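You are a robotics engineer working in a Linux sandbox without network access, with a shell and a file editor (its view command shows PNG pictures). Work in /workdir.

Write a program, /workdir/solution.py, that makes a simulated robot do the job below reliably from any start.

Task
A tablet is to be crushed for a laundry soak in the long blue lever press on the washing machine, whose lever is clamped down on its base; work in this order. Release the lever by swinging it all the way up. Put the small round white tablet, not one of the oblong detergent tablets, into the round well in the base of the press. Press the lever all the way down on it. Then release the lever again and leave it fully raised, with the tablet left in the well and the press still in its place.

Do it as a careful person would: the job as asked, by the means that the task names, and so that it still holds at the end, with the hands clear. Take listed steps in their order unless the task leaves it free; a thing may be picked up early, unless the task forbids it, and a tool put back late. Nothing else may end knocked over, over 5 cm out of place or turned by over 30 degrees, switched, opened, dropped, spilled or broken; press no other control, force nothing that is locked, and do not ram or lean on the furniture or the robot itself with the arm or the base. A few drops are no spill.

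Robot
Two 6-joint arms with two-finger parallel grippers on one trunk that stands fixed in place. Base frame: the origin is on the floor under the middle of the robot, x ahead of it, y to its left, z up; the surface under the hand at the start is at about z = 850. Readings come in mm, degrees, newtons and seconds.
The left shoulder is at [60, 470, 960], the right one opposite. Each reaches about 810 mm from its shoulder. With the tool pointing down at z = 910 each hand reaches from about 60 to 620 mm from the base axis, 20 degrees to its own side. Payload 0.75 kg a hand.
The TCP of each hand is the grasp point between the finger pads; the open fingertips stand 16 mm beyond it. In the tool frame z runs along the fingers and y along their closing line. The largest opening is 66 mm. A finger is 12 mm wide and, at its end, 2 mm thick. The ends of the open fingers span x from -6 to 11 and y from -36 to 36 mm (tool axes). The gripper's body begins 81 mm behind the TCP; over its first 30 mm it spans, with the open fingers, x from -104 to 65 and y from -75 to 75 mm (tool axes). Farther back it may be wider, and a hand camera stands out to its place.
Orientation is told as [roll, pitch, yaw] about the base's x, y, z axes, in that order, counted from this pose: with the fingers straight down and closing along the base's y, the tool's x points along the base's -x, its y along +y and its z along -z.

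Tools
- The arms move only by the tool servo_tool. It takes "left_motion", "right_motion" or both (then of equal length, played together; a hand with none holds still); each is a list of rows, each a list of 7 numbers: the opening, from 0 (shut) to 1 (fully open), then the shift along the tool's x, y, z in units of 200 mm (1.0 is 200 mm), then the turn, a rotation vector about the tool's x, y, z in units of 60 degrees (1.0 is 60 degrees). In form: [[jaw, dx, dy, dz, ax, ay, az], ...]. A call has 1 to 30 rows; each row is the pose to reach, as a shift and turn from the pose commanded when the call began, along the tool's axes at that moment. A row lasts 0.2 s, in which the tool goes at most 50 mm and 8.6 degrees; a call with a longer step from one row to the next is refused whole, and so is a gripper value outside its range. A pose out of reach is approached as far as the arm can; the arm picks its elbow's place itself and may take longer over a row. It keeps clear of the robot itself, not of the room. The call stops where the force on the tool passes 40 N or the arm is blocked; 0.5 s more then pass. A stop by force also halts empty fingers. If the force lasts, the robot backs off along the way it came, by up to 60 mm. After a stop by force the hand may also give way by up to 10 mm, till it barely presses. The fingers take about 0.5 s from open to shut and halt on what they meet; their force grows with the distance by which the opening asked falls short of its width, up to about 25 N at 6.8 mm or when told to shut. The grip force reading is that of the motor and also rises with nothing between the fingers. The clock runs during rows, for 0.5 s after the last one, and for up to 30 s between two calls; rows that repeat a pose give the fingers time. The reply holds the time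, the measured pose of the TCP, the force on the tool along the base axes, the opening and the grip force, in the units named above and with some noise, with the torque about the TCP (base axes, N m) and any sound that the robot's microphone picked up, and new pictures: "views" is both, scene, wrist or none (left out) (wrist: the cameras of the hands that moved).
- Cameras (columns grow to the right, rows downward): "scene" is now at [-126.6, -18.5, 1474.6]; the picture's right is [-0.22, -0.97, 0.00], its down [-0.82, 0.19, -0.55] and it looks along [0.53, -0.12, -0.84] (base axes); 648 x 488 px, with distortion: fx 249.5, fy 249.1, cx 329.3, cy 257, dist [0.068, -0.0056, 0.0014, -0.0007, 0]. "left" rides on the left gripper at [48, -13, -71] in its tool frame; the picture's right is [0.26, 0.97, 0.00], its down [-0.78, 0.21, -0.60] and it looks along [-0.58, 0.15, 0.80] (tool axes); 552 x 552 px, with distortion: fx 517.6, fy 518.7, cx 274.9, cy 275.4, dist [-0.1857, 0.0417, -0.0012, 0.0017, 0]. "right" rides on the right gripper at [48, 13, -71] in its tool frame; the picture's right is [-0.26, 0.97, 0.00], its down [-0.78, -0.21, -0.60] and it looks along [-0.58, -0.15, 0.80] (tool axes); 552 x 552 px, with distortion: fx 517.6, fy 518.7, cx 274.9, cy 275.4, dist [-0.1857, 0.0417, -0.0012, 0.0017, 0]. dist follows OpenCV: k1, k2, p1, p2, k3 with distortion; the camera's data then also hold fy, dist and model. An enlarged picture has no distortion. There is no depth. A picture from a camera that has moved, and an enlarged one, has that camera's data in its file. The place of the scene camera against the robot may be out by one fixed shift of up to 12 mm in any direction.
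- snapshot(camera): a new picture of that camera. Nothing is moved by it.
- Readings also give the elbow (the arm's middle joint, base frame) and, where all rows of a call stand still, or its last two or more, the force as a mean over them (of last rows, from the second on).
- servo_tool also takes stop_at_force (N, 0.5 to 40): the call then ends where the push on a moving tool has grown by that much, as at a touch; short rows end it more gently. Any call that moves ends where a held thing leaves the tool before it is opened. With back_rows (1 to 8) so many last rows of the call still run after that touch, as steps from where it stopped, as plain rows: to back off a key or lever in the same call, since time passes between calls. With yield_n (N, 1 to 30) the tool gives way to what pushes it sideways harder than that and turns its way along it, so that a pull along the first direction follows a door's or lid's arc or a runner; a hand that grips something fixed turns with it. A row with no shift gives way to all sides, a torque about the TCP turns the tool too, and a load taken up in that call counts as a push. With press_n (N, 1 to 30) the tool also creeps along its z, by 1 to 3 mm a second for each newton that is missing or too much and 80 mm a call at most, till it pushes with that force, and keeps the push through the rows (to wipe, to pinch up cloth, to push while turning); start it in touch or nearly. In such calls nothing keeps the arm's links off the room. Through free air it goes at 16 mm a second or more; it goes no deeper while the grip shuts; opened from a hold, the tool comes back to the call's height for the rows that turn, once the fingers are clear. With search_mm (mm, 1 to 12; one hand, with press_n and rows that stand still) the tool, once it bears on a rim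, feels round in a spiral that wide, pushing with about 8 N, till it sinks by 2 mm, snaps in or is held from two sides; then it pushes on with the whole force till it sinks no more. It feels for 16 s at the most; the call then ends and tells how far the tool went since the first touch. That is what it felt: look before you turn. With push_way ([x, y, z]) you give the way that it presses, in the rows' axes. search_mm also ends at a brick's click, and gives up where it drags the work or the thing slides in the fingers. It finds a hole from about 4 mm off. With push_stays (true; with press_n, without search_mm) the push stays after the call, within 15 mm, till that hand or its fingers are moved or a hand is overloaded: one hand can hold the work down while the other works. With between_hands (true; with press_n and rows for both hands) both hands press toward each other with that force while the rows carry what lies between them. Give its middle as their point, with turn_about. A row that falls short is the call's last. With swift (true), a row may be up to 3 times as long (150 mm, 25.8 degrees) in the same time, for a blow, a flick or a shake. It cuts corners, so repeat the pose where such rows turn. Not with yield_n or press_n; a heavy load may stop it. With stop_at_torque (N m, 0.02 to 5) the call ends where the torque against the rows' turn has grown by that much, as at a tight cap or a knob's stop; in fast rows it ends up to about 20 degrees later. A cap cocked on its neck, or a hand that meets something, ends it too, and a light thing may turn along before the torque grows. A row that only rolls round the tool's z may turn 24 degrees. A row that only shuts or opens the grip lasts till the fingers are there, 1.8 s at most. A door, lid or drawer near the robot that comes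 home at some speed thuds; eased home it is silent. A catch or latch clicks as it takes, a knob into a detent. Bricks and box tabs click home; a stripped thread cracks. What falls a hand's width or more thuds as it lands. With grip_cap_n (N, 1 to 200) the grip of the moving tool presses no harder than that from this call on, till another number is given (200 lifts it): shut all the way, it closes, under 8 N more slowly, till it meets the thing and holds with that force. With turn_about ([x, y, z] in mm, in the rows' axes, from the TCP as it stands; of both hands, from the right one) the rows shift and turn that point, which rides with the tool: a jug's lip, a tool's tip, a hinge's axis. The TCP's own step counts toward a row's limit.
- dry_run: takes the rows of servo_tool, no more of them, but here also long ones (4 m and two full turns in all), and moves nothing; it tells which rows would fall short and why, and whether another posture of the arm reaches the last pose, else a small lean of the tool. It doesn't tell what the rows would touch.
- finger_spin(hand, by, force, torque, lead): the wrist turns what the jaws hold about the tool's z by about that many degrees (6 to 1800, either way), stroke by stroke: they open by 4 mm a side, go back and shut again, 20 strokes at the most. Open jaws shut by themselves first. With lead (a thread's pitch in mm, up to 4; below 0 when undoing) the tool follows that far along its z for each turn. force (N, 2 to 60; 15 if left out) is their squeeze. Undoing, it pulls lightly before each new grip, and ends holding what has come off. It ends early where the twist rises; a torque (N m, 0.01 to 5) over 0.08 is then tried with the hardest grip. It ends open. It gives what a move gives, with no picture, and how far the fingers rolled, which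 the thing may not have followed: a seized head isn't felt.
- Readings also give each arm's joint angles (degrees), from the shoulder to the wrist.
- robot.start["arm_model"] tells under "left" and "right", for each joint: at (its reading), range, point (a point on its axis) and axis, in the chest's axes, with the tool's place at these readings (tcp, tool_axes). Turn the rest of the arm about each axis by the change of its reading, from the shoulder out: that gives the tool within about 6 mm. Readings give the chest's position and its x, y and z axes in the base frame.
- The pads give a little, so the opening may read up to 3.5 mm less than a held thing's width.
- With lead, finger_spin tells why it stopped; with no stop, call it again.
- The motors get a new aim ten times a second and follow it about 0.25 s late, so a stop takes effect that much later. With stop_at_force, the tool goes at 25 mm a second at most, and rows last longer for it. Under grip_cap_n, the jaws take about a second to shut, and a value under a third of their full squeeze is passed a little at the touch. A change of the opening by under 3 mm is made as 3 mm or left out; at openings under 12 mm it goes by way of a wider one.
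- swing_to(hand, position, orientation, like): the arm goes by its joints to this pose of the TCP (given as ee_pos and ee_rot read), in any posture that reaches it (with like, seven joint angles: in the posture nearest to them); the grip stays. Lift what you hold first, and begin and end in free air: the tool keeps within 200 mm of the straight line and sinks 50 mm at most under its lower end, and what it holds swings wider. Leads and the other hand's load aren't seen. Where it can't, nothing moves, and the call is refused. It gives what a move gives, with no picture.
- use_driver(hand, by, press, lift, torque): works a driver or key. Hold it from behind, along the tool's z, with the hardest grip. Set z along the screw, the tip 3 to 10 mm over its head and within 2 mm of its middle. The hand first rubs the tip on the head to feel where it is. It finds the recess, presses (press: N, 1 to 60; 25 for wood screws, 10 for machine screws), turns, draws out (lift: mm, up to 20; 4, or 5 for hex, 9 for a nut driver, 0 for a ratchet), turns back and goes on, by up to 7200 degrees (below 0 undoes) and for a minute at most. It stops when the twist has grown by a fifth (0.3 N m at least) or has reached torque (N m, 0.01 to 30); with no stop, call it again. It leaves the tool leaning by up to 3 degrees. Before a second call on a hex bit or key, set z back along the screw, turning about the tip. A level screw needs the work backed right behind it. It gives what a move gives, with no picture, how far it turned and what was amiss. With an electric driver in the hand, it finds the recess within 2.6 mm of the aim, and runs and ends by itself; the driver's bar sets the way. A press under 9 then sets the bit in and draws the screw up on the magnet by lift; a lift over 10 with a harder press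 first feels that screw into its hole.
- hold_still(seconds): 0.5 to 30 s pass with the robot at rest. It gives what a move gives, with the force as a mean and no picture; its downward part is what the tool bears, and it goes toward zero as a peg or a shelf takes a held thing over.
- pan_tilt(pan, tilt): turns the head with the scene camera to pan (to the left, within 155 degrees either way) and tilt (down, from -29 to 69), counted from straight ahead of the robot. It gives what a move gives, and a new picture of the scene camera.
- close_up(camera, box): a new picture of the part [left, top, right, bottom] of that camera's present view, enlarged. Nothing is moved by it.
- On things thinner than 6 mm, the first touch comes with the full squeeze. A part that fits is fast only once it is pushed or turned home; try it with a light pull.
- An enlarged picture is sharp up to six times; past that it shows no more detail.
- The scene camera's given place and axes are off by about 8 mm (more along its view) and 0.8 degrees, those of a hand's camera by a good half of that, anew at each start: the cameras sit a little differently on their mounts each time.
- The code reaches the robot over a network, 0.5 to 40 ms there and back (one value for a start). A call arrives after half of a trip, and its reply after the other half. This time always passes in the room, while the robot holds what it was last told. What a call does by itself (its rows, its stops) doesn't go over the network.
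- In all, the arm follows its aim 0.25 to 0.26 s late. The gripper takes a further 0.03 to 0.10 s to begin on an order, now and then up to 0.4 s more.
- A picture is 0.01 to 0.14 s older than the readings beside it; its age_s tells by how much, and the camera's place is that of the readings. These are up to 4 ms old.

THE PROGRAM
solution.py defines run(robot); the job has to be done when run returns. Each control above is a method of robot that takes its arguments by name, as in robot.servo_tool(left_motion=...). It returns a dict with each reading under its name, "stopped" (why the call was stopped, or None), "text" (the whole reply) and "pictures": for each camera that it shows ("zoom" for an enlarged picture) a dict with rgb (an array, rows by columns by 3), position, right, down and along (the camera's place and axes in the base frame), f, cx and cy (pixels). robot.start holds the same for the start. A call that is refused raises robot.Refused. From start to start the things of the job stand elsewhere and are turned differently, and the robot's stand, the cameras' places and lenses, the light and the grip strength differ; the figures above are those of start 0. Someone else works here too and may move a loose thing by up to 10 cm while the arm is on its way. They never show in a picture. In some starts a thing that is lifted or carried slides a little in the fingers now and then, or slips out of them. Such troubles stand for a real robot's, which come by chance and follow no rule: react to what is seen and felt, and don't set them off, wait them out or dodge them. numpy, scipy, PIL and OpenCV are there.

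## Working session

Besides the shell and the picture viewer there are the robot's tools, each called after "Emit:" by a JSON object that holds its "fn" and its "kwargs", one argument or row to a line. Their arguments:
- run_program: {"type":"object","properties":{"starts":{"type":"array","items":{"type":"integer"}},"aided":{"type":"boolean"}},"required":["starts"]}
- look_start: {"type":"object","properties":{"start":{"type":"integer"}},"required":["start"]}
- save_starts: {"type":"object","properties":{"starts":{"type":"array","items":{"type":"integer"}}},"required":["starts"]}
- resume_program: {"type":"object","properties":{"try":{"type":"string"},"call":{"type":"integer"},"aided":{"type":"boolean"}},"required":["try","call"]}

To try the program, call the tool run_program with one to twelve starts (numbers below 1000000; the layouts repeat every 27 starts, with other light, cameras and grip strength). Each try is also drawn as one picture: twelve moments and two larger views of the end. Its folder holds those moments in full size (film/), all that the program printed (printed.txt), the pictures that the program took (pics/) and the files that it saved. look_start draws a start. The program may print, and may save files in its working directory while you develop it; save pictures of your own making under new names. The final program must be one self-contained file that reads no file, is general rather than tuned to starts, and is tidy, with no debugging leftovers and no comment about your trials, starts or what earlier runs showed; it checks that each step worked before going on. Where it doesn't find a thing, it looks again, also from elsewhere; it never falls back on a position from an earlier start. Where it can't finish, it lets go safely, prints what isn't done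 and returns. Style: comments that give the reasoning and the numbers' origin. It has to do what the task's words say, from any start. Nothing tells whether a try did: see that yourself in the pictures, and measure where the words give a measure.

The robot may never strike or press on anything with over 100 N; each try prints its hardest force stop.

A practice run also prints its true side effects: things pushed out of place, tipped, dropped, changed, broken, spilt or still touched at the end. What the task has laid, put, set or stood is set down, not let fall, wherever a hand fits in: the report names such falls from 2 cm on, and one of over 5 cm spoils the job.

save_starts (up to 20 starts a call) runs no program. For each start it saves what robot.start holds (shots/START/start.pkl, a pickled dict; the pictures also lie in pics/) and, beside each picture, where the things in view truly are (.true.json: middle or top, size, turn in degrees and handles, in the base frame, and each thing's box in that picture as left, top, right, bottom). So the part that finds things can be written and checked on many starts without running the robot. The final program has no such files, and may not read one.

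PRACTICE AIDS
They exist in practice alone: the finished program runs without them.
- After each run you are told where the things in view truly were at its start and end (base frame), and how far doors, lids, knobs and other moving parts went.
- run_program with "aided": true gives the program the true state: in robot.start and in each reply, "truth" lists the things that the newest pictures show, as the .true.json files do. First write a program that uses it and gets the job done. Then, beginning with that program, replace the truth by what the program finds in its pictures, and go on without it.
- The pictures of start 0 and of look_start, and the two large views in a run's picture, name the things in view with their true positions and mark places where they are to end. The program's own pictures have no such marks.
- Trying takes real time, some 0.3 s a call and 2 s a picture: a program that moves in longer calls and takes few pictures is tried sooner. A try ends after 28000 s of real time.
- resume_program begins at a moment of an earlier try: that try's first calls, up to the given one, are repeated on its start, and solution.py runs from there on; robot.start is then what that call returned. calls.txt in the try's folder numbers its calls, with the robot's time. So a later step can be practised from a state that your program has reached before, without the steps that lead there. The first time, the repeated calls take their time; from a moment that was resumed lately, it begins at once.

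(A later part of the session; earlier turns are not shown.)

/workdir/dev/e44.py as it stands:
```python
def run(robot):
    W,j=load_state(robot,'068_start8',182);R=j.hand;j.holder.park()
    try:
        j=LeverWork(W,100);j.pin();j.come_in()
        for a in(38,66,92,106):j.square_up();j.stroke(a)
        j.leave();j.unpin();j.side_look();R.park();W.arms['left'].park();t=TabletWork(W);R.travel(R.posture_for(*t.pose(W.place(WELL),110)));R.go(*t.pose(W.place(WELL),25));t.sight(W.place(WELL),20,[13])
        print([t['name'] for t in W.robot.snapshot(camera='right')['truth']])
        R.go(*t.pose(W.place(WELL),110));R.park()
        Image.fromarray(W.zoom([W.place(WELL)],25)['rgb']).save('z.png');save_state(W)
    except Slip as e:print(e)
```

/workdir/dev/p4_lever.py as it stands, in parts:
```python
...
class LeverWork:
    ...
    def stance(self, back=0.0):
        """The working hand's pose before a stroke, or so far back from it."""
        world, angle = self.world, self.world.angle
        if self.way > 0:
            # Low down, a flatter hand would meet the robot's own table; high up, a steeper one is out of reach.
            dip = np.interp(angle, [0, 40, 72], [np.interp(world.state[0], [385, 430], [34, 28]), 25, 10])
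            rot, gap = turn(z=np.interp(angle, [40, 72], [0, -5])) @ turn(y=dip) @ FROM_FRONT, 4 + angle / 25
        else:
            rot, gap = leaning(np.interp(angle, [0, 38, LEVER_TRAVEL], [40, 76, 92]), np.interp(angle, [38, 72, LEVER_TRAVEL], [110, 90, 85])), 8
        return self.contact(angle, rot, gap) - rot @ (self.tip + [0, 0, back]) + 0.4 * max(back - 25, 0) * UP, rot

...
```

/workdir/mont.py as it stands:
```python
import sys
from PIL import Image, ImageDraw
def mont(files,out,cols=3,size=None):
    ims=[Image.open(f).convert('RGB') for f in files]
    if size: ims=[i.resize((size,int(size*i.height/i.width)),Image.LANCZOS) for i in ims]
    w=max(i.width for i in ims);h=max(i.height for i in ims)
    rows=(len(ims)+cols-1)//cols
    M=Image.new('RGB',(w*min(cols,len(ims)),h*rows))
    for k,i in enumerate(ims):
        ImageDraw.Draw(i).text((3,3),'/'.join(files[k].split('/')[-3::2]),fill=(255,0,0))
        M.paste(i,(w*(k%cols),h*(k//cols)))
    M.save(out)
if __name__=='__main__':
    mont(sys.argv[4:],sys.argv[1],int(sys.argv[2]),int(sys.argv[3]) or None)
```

Emit:
{"fn": "resume_program", "kwargs": {
  "try": "068_start8",
  "call": 182,
  "aided": true
}}

```text
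start 8: the program ran to its end; ended at 291 s after 33 calls; force stops 1, the hardest at 40 N; side effects: tablet broken; pill crusher is still touched; picture: runs/069_start8/film.png
truly, at the start (base frame, mm): crusher lever middle [487.0, 3.0, 885.0], turned to 0.0 degrees (shut -100.0, open 0.0); tablet middle [480.0, -117.0, 879.0], turned 90.0 degrees; pill crusher top [520.0, 3.0, 863.0], turned -90.0 degrees; gall soap bar middle [480.0, -117.0, 863.0], turned 90.0 degrees; button middle [500.0, 103.0, 852.0], turned 90.0 degrees; pill crusher middle [490.0, 3.0, 872.0], turned -90.0 degrees; washing machine program dial middle [349.0, -115.0, 776.0], turned to -0.0 degrees (shut 0.0, open 315.0); washing machine soap drawer middle [440.0, 66.0, 770.0], slid to 0.0 (shut 0.0, open 200.0); tumble dryer start button middle [337.0, 255.0, 760.0], slid to -0.0 (shut 0.0, open 2.0); washing machine power button middle [357.0, -270.0, 760.0], slid to -0.0 (shut 0.0, open 2.0)
truly, at the end (base frame, mm): crusher lever middle [572.0, 9.0, 969.0], turned to -91.5 degrees (shut -100.0, open 0.0); pill crusher top [521.0, 5.0, 863.0], turned -86.0 degrees; pill crusher middle [491.0, 3.0, 872.0], turned -86.0 degrees; button middle [500.0, 103.0, 852.0], turned 90.0 degrees; washing machine soap drawer middle [440.0, 66.0, 770.0], slid to 0.0 (shut 0.0, open 200.0); gall soap bar middle [478.0, -109.0, 863.0], turned 90.0 degrees; bottle cap middle [750.0, 23.0, 1063.0], turned -90.0 degrees; washing machine program dial middle [349.0, -115.0, 776.0], turned to -0.0 degrees (shut 0.0, open 315.0); dosing cup middle [650.0, 143.0, 880.0], turned 90.0 degrees; laundry liquid bottle middle [750.0, 23.0, 959.0], turned -90.0 degrees; cleaning cloth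 middle [518.0, 352.0, 853.0], its own corners [[629.0, 238.0, 854.0], [634.0, 455.0, 853.0], [414.0, 462.0, 854.0], [409.0, 244.0, 853.0]], 100% lying open; washer tap middle [883.0, -50.0, 1020.0], turned to 90.0 degrees (shut 0.0, open 90.0); sponge middle [550.0, -330.0, 866.0]; detergent tablet middle [791.0, -167.0, 861.0], turned 96.0 degrees; tablet tub middle [770.0, -197.0, 872.0], turned 90.0 degrees; spray bottle trigger middle [857.0, -261.0, 1075.0], turned to -0.0 degrees (shut 0.0, open 20.0)
truly, parts that move: crusher lever turns from -100 (shut) to 0 (open) degrees: 0 at the start, -91.5 to 0 on the way, -91.5 at the end; washing machine program dial turns from 0 (shut) to 315 (open) degrees: -0 at the start, -0 to -0 on the way, -0 at the end; washing machine soap drawer slides from 0 (shut) to 200 (open) mm: 0 at the start, 0 to 0 on the way, 0 at the end; tumble dryer start button slides from 0 (shut) to 2 (open) mm: -0 at the start, -0 to -0 on the way, -0 at the end; washing machine power button slides from 0 (shut) to 2 (open) mm: -0 at the start, -0 to -0 on the way, -0 at the end; washer tap turns from 0 (shut) to 90 (open) degrees: 90 at the start, 90 to 90 on the way, 90 at the end; spray bottle trigger turns from 0 (shut) to 20 (open) degrees: -0 at the start, -0 to -0 on the way, -0 at the end
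 pin [-44.5  20.3  11.1]
10>38 f3300 H[0.  0.1 0.1] d[-0.1 -0.1  0.2  0.4 -0.1 -0.2] L-37.4 P487,2/4
38>66 f3300 H[ 0.7  0.5 -0.1] d[-0.1  0.  -0.   0.6  0.1 -0.4] L-65.0 P489,2/4
66>92 f3300 H[-0.5  0.3  0. ] d[-0.   0.   0.1  0.2  0.1 -0.1] L-91.5 P491,3/4
the right hand can't reach [ 554.   26. 1099.]
```

```bash
cd /workdir; rm -f /tmp/m.png; python mont.py /tmp/m.png 2 552 runs/069_start8/tab_01.png runs/069_start8/z.png
```

```text
Traceback (most recent call last):
  File "/workdir/mont.py", line 14, in <module>
    mont(sys.argv[4:],sys.argv[1],int(sys.argv[2]),int(sys.argv[3]) or None)
    ~~~~^^^^^^^^^^^^^^^^^^^^^^^^^^^^^^^^^^^^^^^^^^^^^^^^^^^^^^^^^^^^^^^^^^^^
  File "/workdir/mont.py", line 4, in mont
    ims=[Image.open(f).convert('RGB') for f in files]
         ~~~~~~~~~~^^^
FileNotFoundError: [Errno 2] No such file or directory: 'runs/069_start8/tab_01.png'
```

View /tmp/m.png

```text
The path /tmp/m.png does not exist. Please provide a valid path.
```

```bash
cd /workdir/dev; sed -i 's/turn(z=np.interp(angle, \[40, 72\], \[0, -5\]))/turn(z=np.interp(angle, [66, 90], [0, 10]))/' p4_lever.py
./mk.sh p1_geo.py p2_arm.py p3_press.py p4_lever.py p5_tablet.py dbg.py e44.py
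```

```text
(no output)
```

Emit:
{"fn": "resume_program", "kwargs": {
  "try": "068_start8",
  "call": 182,
  "aided": true
}}

```text
start 8: the program ran to its end; ended at 319 s after 52 calls; force stops 0; side effects: tablet broken; picture: runs/070_start8/film.png
truly, at the start (base frame, mm): crusher lever middle [487.0, 3.0, 885.0], turned to 0.0 degrees (shut -100.0, open 0.0); tablet middle [480.0, -117.0, 879.0], turned 90.0 degrees; pill crusher top [520.0, 3.0, 863.0], turned -90.0 degrees; gall soap bar middle [480.0, -117.0, 863.0], turned 90.0 degrees; button middle [500.0, 103.0, 852.0], turned 90.0 degrees; pill crusher middle [490.0, 3.0, 872.0], turned -90.0 degrees; washing machine program dial middle [349.0, -115.0, 776.0], turned to -0.0 degrees (shut 0.0, open 315.0); washing machine soap drawer middle [440.0, 66.0, 770.0], slid to 0.0 (shut 0.0, open 200.0); tumble dryer start button middle [337.0, 255.0, 760.0], slid to -0.0 (shut 0.0, open 2.0); washing machine power button middle [357.0, -270.0, 760.0], slid to -0.0 (shut 0.0, open 2.0)
truly, at the end (base frame, mm): crusher lever middle [601.0, 22.0, 968.0], turned to -100.0 degrees (shut -100.0, open 0.0); pill crusher top [538.0, 12.0, 863.0], turned -81.0 degrees; cleaning cloth middle [518.0, 352.0, 853.0], its own corners [[629.0, 238.0, 854.0], [634.0, 455.0, 853.0], [414.0, 462.0, 854.0], [409.0, 244.0, 853.0]], 100% lying open; sponge middle [550.0, -330.0, 866.0]; gall soap bar middle [478.0, -109.0, 863.0], turned 90.0 degrees; button middle [500.0, 103.0, 852.0], turned 90.0 degrees; dosing cup middle [650.0, 143.0, 880.0], turned 90.0 degrees; pill crusher middle [508.0, 7.0, 872.0], turned -81.0 degrees; washing machine program dial middle [349.0, -115.0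, 776.0], turned to -0.0 degrees (shut 0.0, open 315.0); bottle cap middle [750.0, 23.0, 1063.0], turned -90.0 degrees
truly, parts that move: crusher lever turns from -100 (shut) to 0 (open) degrees: 0 at the start, -100 to 0 on the way, -100 at the end; washing machine program dial turns from 0 (shut) to 315 (open) degrees: -0 at the start, -0 to -0 on the way, -0 at the end; washing machine soap drawer slides from 0 (shut) to 200 (open) mm: 0 at the start, 0 to 0 on the way, 0 at the end; tumble dryer start button slides from 0 (shut) to 2 (open) mm: -0 at the start, -0 to -0 on the way, -0 at the end; washing machine power button slides from 0 (shut) to 2 (open) mm: -0 at the start, -0 to -0 on the way, -0 at the end; spray bottle trigger turns from 0 (shut) to 20 (open) degrees: -0 at the start, -0 to -0 on the way, -0 at the end; washer tap turns from 0 (shut) to 90 (open) degrees: 90 at the start, 90 to 90 on the way, 90 at the end; tumble dryer program dial turns from 0 (shut) to 315 (open) degrees: -0 at the start, -0 to -0 on the way, -0 at the end
 pin [-45.1  21.4  11.3]
11>38 f3300 H[ 0.4  0.6 -0.1] d[-0.1  0.   0.2  0.6 -0.1 -0.2] L-37.0 P488,2/4
38>66 f3300 H[1.  0.9 0.2] d[-0.   0.   0.2  0.7 -0.1 -0.3] L-63.7 P492,4/4
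66>92 f3300 H[-0.9 -0.7 -0.3] d[-0.2  0.   0.6 -0.3 -0.2  0.6] L-89.3 P499,4/6
92>106 f3300 H[ 0.4  0.7 -0.1] d[ 0.2 -0.  -0.2  0.3  0.3 -0.1] L-100.0 P508,7/9
side view 101.3 [15.6  7.7  9.4]
the right hand can't reach [529.  20. 991.]
```

```bash
cd /workdir; rm -f /tmp/m.png; python mont.py /tmp/m.png 2 552 runs/070_start8/tab_01.png runs/070_start8/z.png
```

```text
Traceback (most recent call last):
  File "/workdir/mont.py", line 14, in <module>
    mont(sys.argv[4:],sys.argv[1],int(sys.argv[2]),int(sys.argv[3]) or None)
    ~~~~^^^^^^^^^^^^^^^^^^^^^^^^^^^^^^^^^^^^^^^^^^^^^^^^^^^^^^^^^^^^^^^^^^^^
  File "/workdir/mont.py", line 4, in mont
    ims=[Image.open(f).convert('RGB') for f in files]
         ~~~~~~~~~~^^^
FileNotFoundError: [Errno 2] No such file or directory: 'runs/070_start8/tab_01.png'
```

View /tmp/m.png

```text
The path /tmp/m.png does not exist. Please provide a valid path.
```

```bash
cd /workdir/dev; ls; wc -l p*.py dbg.py; cat p1_geo.py p2_arm.py
```

```text
V.pkl
V3.pkl
an10.py
an11.py
an12.py
an13.py
an14.py
an15.py
an16.py
an17.py
an18.py
an19.py
an20.py
an21.py
an22.py
an23.py
an24.py
an25.py
an26.py
an27.py
an28.py
an3.py
an31.py
an32.py
an33.py
an34.py
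an4.py
an5.py
an6.py
an7.py
an8.py
an9.py
base.py
cal1.py
cal2.py
cal3.py
coll.py
dbg.py
e1.py
e10.py
e11.py
e12.py
e13.py
e13f.py
e14.py
e15.py
e16.py
e17.py
e18.py
e19.py
e2.py
e20.py
e21.py
e22.py
e23.py
e24.py
e25.py
e26.py
e27.py
e28.py
e29.py
e3.py
e30.py
e31.py
e32.py
e33.py
e34.py
e35.py
e36.py
e37.py
e38.py
e39.py
e4.py
e40.py
e41.py
e42.py
e43.py
e44.py
e5.py
e6.py
e7.py
e8.py
e9.py
fake.py
fing.py
fing2.py
kin.py
mk.sh
off.py
p1_geo.py
p2_arm.py
p3_press.py
p4_hook.py
p4_lever.py
p4_old.py
p4_old2.py
p4_old3.py
p4_pinch.py
p4_spanner.py
p5_tablet.py
reach.py
setup12.py
t_draw.py
t_look.py
t_plan.py
t_rough.py
t_rough2.py
t_tab.py
vis0.py
   120 p1_geo.py
   282 p2_arm.py
   304 p3_press.py
   187 p4_hook.py
   190 p4_lever.py
    83 p4_old.py
   251 p4_old2.py
   268 p4_old3.py
   278 p4_pinch.py
   245 p4_spanner.py
   130 p5_tablet.py
    79 dbg.py
  2417 total
from itertools import product

import cv2
import numpy as np
from scipy.ndimage import gaussian_filter, map_coordinates, shift
from scipy.optimize import least_squares

# ------------------------------------------------------------------ geometry
# Millimetres and degrees throughout. A pose is (position, rotation matrix).

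UP = np.array([0.0, 0.0, 1.0])
TOOL_DOWN = np.diag([-1.0, 1.0, -1.0])      # the tool's axes at roll = pitch = yaw = 0
TOP_Z = 850.0                               # top of the washing machine


class Trouble(Exception):
    """A step that can't be finished; the text says what isn't done."""


class Slip(Exception):
    """Something didn't go as planned; letting go, looking again and starting over may mend it."""


def check(condition, complaint):
    if not condition:
        raise Slip(complaint)


def turn(x=0.0, y=0.0, z=0.0):
    """Rotation matrix of a rotation vector."""
    return cv2.Rodrigues(np.radians([x, y, z]))[0]


def rotvec(rot):
    return np.degrees(cv2.Rodrigues(np.ascontiguousarray(rot))[0].ravel())


def unit(v):
    return v / np.maximum(np.linalg.norm(v, axis=-1, keepdims=True), 1e-9)


def from_rpy(rpy):
    return turn(z=rpy[2]) @ turn(y=rpy[1]) @ turn(x=rpy[0]) @ TOOL_DOWN


def to_rpy(rot):
    m = rot @ TOOL_DOWN
    return np.degrees([np.arctan2(m[2, 1], m[2, 2]), -np.arcsin(m[2, 0]), np.arctan2(m[1, 0], m[0, 0])])


def leaning(tilt, heading):
    """Tool axes with the fingers `tilt` off straight down, pointing toward `heading`.

    The jaws close level and the camera is on the upper side, from where it
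    looks down past the fingertips at the work.
    """
    return turn(z=heading) @ turn(y=-tilt) @ TOOL_DOWN @ turn(z=180)


class Camera:
    """A picture with its lens and a pose (columns of `axes`: right, down, along)."""

    def __init__(self, picture, position=None, axes=None):
        self.picture = picture
        self.position = np.array(picture["position"], float) if position is None else position
        self.axes = np.column_stack([picture[k] for k in ("right", "down", "along")]) if axes is None else axes
        self.focal = np.array([picture["f"], picture.get("fy", picture["f"])], float)
        self.centre = np.array([picture["cx"], picture["cy"]], float)
        self.dist = np.array(picture.get("dist", np.zeros(5)), float)

    def nudged(self, error, about=None):
        """The camera shifted by error[:3] and turned by error[3:] about a point (its own place)."""
        about = self.position if about is None else about
        rot = turn(*error[3:])
        return Camera(self.picture, about + rot @ (self.position - about) + error[:3], rot @ self.axes)

    def within(self, origin, rot):
        """The same camera, told in the frame that has this pose."""
        return Camera(self.picture, (self.position - origin) @ rot, rot.T @ self.axes)

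    def project(self, points):
        local = (np.atleast_2d(points) - self.position) @ self.axes
        x, y = (local[:, :2] / np.maximum(local[:, 2:], 1.0)).T
        k1, k2, p1, p2, k3 = self.dist
        r2 = x * x + y * y
        k = 1 + r2 * (k1 + r2 * (k2 + r2 * k3))
        bent = np.column_stack([x * k + 2 * p1 * x * y + p2 * (r2 + 2 * x * x),
                                y * k + p1 * (r2 + 2 * y * y) + 2 * p2 * x * y])
        return bent * self.focal + self.centre

    def on_level(self, pixels, z):
        """The points at height z that these pixels show."""
        bent = (np.atleast_2d(pixels).astype(float) - self.centre) / self.focal
        flat = cv2.undistortPoints(bent[:, None], np.eye(3), self.dist)[:, 0]
        rays = np.column_stack([flat, np.ones(len(flat))]) @ self.axes.T
        return self.position + rays * ((z - self.position[2]) / np.minimum(rays[:, 2:], -1e-3))


def sample(image, pixels, outside=np.nan):
    return map_coordinates(image, [pixels[..., 1], pixels[..., 0]], order=1, cval=outside)


def find_steps(image, pixels, normals, reach, least, allowed):
    """Seek along each normal, within `reach` pixels, the steepest rise of `image`.

    allowed(before, after) gets the pixels 4 px either side of each candidate.
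    Returns which normals met a rise of `least` per pixel, and where.
    """
    offsets = np.arange(-reach - 1, reach + 1.5)
    line = pixels[:, None] + normals[:, None] * offsets[:, None]
    slope = np.nan_to_num(np.gradient(sample(image, line), axis=1))
    side = 4 * normals[:, None]
    score = np.where(allowed(line - side, line + side), slope, 0)
    best = score[:, 1:-1].argmax(axis=1) + 1
    rows = np.arange(len(best))
    a, b, c = slope[rows, best - 1], slope[rows, best], slope[rows, best + 1]
    found = (score[rows, best] > least) & (b >= a) & (b >= c)
    peak = offsets[best] + 0.5 * (a - c) / np.minimum(a - 2 * b + c, -1e-6)
    return found, pixels + normals * peak[:, None]


# ------------------------------------------------------------------ the arms

FULL_OPEN = 66.0
# Each joint is a spring with friction. Unloaded, its command lies SAG beyond
# its reading, and DRAG farther in the direction in which it last moved
# (measured with slow staircase moves).
SAG = np.array([0.0, -1.5, -0.15, 0.0, 0.0, 0.0])
DRAG = np.array([0.2, 1.2, 0.45, 0.2, 0.3, 0.2])
STIFFNESS = np.array([2.5, 3.4, 8.0, 0.9, 2.0, 0.26])       # N m a degree: force readings against lags
# Outline of a fingertip as the hand camera sees it: tool x, distance outward
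# from the gripping face, tool z (fitted to pictures of the open hand).
FINGER_OUTLINE = np.array([[11.9, 6.7, -2.0], [7.9, 0.0, 16.0], [-2.5, 0.0, 16.0], [-6.7, 0.0, -9.0]])
HEEL = np.array([-2.5, 0.0, 16.0])          # its corner away from the camera: lowest when the hand leans
# High up and off to its own side, an arm hides nothing from the scene camera.
PARK = np.array([25.0, -10.0, 85.0, 0.0, 75.0, 40.0])


def play(moves, **options):
    """Play joint commands as rows: equally many for each arm in `moves`. False if the robot stopped the call."""
    arms = list(moves)
    path, ahead = [np.array([arm.command for arm in arms])], list(np.stack([moves[arm] for arm in arms], axis=1))
    while ahead:                            # steps are cut until each is within a row's 50 mm and 8.6 degrees
        size = np.abs(ahead[0] - path[-1]).max() / 12
        for arm, before, after in zip(arms, path[-1], ahead[0]):
            (p0, r0), (p1, r1) = arm.forward(before), arm.forward(after)
            size = max(size, np.linalg.norm(p1 - p0) / 48, np.linalg.norm(rotvec(r1 @ r0.T)) / 8.3)
        if size > 1:
            ahead[:1] = np.linspace(path[-1], ahead[0], int(size) + 2)[1:]
        else:
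            path.append(ahead.pop(0))
    for first in range(1, len(path), 30):
        chunk, motions = np.array(path[first:first + 30]), {}
        for arm, commands in zip(arms, chunk.transpose(1, 0, 2)):
            p0, r0 = arm.forward(arm.command)
            rows = [[arm.opening / FULL_OPEN, *((p - p0) @ r0 / 200), *(rotvec(r0.T @ r) / 60)]
                    for p, r in map(arm.forward, commands)]
            motions[arm.side + "_motion"] = np.array(rows).tolist()
        try:
            reply = arms[0].robot.servo_tool(**motions, **options)
        except arms[0].robot.Refused as refusal:
            raise Slip(f"a move was refused ({refusal})")
        for arm, command in zip(arms, chunk[-1]):
            arm.command = command
        for arm in (arms[0], arms[0].other):
            arm.read(reply)
            if reply["stopped"]:            # a stop resets the commands of both arms, moving or not
                arm.command = arm.q + SAG
        if reply["stopped"]:
            print(reply["stopped"])
            return False
    return True


class Arm:
    """One arm, driven in joint space so that its friction can be allowed for.

    `offset` is the estimate of true minus read joint angles; the poses given
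    to and returned by this class are true ones.
    """

    JOINTS = [0, 1, 3, 4, 5, 6]             # the third of the seven readings is a dummy

    def __init__(self, robot, side):
        self.robot, self.side, self.other = robot, side, None
        self.sign = 1 if side == "left" else -1
        model = robot.start["arm_model"][side]
        chest = np.array(robot.start["chest axes"]).T
        origin = np.array(robot.start["chest position"])
        self.at = np.array(model["at"])[self.JOINTS]
        self.limits = np.array(model["range"])[self.JOINTS].T + [[4], [-4]]
        self.points = np.array(model["point"])[self.JOINTS] @ chest.T + origin
        self.axes = unit(np.array(model["axis"])[self.JOINTS] @ chest.T)
        self.tcp = chest @ model["tcp"] + origin
        u, _, vt = np.linalg.svd(chest @ np.array(model["tool_axes"]).T)
        self.tool = u @ vt
        self.shoulder = self.points[1]
        self.offset = np.zeros(6)
        self.opening = FULL_OPEN
        self.read(robot.start)
        self.command = self.q + SAG
        self.mount = Camera(robot.start["pictures"][side]).within(*self.forward(self.q))

    def read(self, reply):
        """Take in a reply. The tool's pose is told more finely than the joints, so they are refined by it."""
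        self.reply = reply
        rough = np.array(reply[self.side + "_joint angles"])[self.JOINTS]
        told = np.array(reply[self.side + "_ee_pos"]), from_rpy(reply[self.side + "_ee_rot"])
        self.q = self.inverse(*told, rough, bounded=False)[0]
        self.width = reply[self.side + "_gripper_width"]
        self.force = np.array(reply[self.side + "_wrist_force"], float)
        self.torque = np.array(reply[self.side + "_wrist_torque"], float)

    def forward(self, q, jacobian=False):
        rot, shift, axes, points = np.eye(3), np.zeros(3), [], []
        for axis, point, angle in zip(self.axes, self.points, q - self.at):
            axes.append(rot @ axis)
            points.append(rot @ point + shift)
            rot = rot @ turn(*(axis * angle))
            shift = points[-1] - rot @ point
        tcp = rot @ self.tcp + shift
        if not jacobian:
            return tcp, rot @ self.tool
        return tcp, rot @ self.tool, np.hstack([np.radians(np.cross(axes, tcp - np.array(points))), axes]).T

    def inverse(self, position, rot, q, bounded=True):
        """Joint angles near q for a pose, and by how much they miss it (a degree counts as 2 mm)."""
        weight = np.array([1, 1, 1, 2, 2, 2.0])
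        for _ in range(40):
            now, now_rot, jac = self.forward(q, jacobian=True)
            miss = np.r_[position - now, rotvec(rot @ now_rot.T)] * weight
            jac = jac * weight[:, None]
            step = np.linalg.solve(jac.T @ jac + 0.02 * np.eye(6), jac.T @ miss)
            if np.abs(step).max() < 0.005:
                break
            q = q + step * min(1, 15 / np.abs(step).max())
            if bounded:
                q = np.clip(q, *self.limits)
        return q, np.linalg.norm(miss)

    def joints_for(self, position, rot, near=None):
        """Joint readings at which the tool truly has this pose, and the miss."""
        q, miss = self.inverse(np.asarray(position, float), rot, (self.q if near is None else near) + self.offset)
        return q - self.offset, miss

    def pivot(self, q, point, position, edge):
        """Joint readings near q that put a point of the tool at a position, its jaws' faces along `edge`.

        Shoulder and elbow stay as they are. Their friction is ten times that
        of the other joints, and shows in the force reading when they move.
        """
        q = q + self.offset
        for _ in range(12):
            tcp, rot, jac = self.forward(q, jacobian=True)
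            spin = np.radians(jac[3:].T)
            jac = np.column_stack([jac[:3].T + np.cross(spin, rot @ point), 100 * np.cross(spin, rot[:, 1]) @ edge]).T
            jac[:, 1:3] = 0
            miss = np.r_[position - tcp - rot @ point, -100 * rot[:, 1] @ edge]
            q = np.clip(q + np.linalg.solve(jac.T @ jac + 0.01 * np.eye(6), jac.T @ miss), *self.limits)
        check(np.linalg.norm(miss) < 3, "the lever is out of reach")
        return q - self.offset

    def posture_for(self, position, rot):
        """Joint readings for a pose far from the present one; the wrist roll may lie anywhere between its stops."""
        way = position - self.shoulder
        pan = np.degrees(np.arctan2(-self.sign * way[1], way[0]))
        found = [self.joints_for(position, rot, np.array([pan, 30, 70, forearm, 60, roll]))
                 for forearm, roll in product((-70, 0, 70), (-120, 0, 120))]
        q, miss = min(found, key=lambda f: f[1] + 10 * (f[0][4] < 0))       # one wrist branch throughout
        check(miss < 6, f"the {self.side} hand can't reach {np.round(position)}")
        return q

    @property
    def pose(self):
        return self.forward(self.q + self.offset)

    def camera(self, picture, offset=None):
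        position, rot = self.forward(self.q + (self.offset if offset is None else offset))
        return Camera(picture, position + rot @ self.mount.position, rot @ self.mount.axes)

    def snapshot(self):
        """A picture with fresh readings beside it, since the joints creep at rest."""
        self.send([self.command], views="wrist")
        return self.reply["pictures"][self.side]

    def send(self, commands, **options):
        return play({self: commands}, **options)

    def strain(self, q, force, at=(0, 0, 0), torque=0):
        """How far the commands must lie beyond the joints for a point of the tool to push and twist (N mm) so hard."""
        _, rot, jac = self.forward(q + self.offset, jacobian=True)
        return (np.degrees(jac[:3]).T @ force + jac[3:].T @ (np.cross(rot @ at, force) + torque)) / 1000 / STIFFNESS

    def follow(self, poses, **options):
        """Pass through true poses, one a row, each joint led by the lag that its direction of travel needs."""
        path = [self.q]
        for position, rot in poses:
            q, miss = self.joints_for(position, rot, path[-1])
            check(miss < 6, f"the {self.side} hand can't reach {np.round(position)}")
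            path.append(q)
        return self.track(path[1:], **options)

    def travel(self, goal, **options):
        """Straight move in joint space, some degrees a row."""
        rows = int((np.abs(goal - self.q) / [3, 3, 4, 6, 6, 8]).max()) + 1
        return self.track(np.linspace(self.q, goal, rows + 1)[1:], **options)

    def track(self, path, **options):
        q, lag, commands = self.q, self.command - self.q, []
        for ahead in path:
            # A tenth of the dead zone's travel is enough to call it a reversal.
            lag = np.clip(lag + 10 * (ahead - q), SAG - DRAG, SAG + DRAG)
            commands.append(ahead + lag)
            q = ahead
        return self.send(commands + commands[-1:], **options)

    def go(self, position, rot=None, step=20.0, **options):
        """Straight move, `step` mm a row."""
        p0, r0 = self.pose
        swing = np.zeros(3) if rot is None else rotvec(rot @ r0.T)
        rows = int(max(np.linalg.norm(position - p0) / step, np.linalg.norm(swing) / 5)) + 1
        return self.follow([(p0 + (position - p0) * k, turn(*(swing * k)) @ r0)
                            for k in np.arange(1, rows + 1) / rows], **options)

    def settle(self, position, rot, within=1.0, tries=6):
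        """Trim the pose by the readings. A joint that must reverse gets most of its dead zone at once."""
        goal = self.joints_for(position, rot)[0]
        for _ in range(tries):
            if np.linalg.norm(self.pose[0] - position) < within:
                return True
            error, lag = goal - self.q, self.command - self.q
            way = np.sign(error) * (np.abs(error) > 0.05)
            lag = np.where(way * (lag - SAG) < 0.7 * DRAG * np.abs(way), SAG + 0.7 * DRAG * way, lag)
            lag = np.clip(lag, SAG - 1.3 * DRAG - 0.3, SAG + 1.3 * DRAG + 0.3)
            if not self.send([goal + lag] * 2):
                break
        return np.linalg.norm(self.pose[0] - position) < within

    def jaws(self, opening, rows=4, **options):
        self.opening = float(np.clip(opening, 0, FULL_OPEN))
        return self.send([self.command] * rows, **options)

    def swing(self, q):
        """Joint move through free air. Its goal is absolute, so the commanded pose is known again after it."""
        position, rot = self.forward(q)
        self.read(self.robot.swing_to(hand=self.side, position=position.tolist(), orientation=to_rpy(rot).tolist(),
                                      like=np.insert(q, 2, 0.0).tolist()))
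        self.command = q

    def park(self):
        self.opening = FULL_OPEN
        self.travel(PARK)
        self.swing(PARK)

    def finger_lines(self, width):
        """Points on the outline of both fingertips, and the outline's direction at them."""
        points, ways = [], []
        for side in (-1, 1):
            corners = (FINGER_OUTLINE + [0, width / 2, 0]) * [1, side, 1]
            for a, b, count in zip(corners, corners[1:], (10, 5, 10)):
                points += [a + (b - a) * t for t in np.linspace(0.15, 0.85, count)]
                ways += [side * (b - a)] * count
        return np.array(points), np.array(ways)

    def find_mount(self, pictures):
        """Measure where the camera sits against the fingertips, from pictures of the open hand.

        The mount is off by several millimetres, more than the tablet is
        thick. The fingers are black in every picture, so the brightest of all
        shows them against something light.
        """
        bright = gaussian_filter(np.max([p["rgb"].max(axis=2) for p in pictures], axis=0).astype(float), 1)
        points, ways = self.finger_lines(self.width)
        error, spread = np.zeros(6), np.array([3.5, 3.0, 5.0, 0.3, 0.3, 0.3])
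        for reach in (50, 25, 12, 6):
            camera = self.mount.nudged(error)
            pixels = camera.project(points)
            normals = unit(camera.project(points + 0.01 * ways) - pixels) @ [[0, 1], [-1, 0]]
            found, edges = find_steps(bright, pixels, normals, reach, 6,
                                      lambda a, b: (sample(bright, a) < 105) & (sample(bright, b) > 90))

            def misfit(e):
                return np.r_[((self.mount.nudged(e).project(points) - edges) * normals).sum(axis=1)[found], e / spread]

            error = least_squares(misfit, error, loss="soft_l1", f_scale=reach / 6).x
        fitting = (np.abs(misfit(error)[:-6]) < 2).sum()
        if fitting >= 35:
            self.mount = self.mount.nudged(error)
        return fitting >= 35

    def finger_mask(self, shape):
        """Where the fingers cover the picture, with 6 px to spare."""
        mask = np.zeros(shape, np.uint8)
        for side in (-1, 1):
            root = [[24, 0, -40], [24, 28, -40], [-14, 0, -50], [-14, 28, -50]]
            corners = (np.vstack([FINGER_OUTLINE, root]) + [0, self.width / 2, 0]) * [1, side, 1]
            between = np.vstack([corners[[1, 2]].repeat(4, axis=0) * (1 - t) + np.tile(corners[4:], (2, 1)) * t
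                                 for t in (0.3, 0.5, 0.7)])
            pixels = self.mount.project(np.vstack([corners[:4], between]))
            cv2.fillConvexPoly(mask, cv2.convexHull(np.clip(pixels, -3000, 3000).astype(np.int32)), 1)
        return cv2.dilate(mask, np.ones((13, 13), np.uint8)).astype(float)
```

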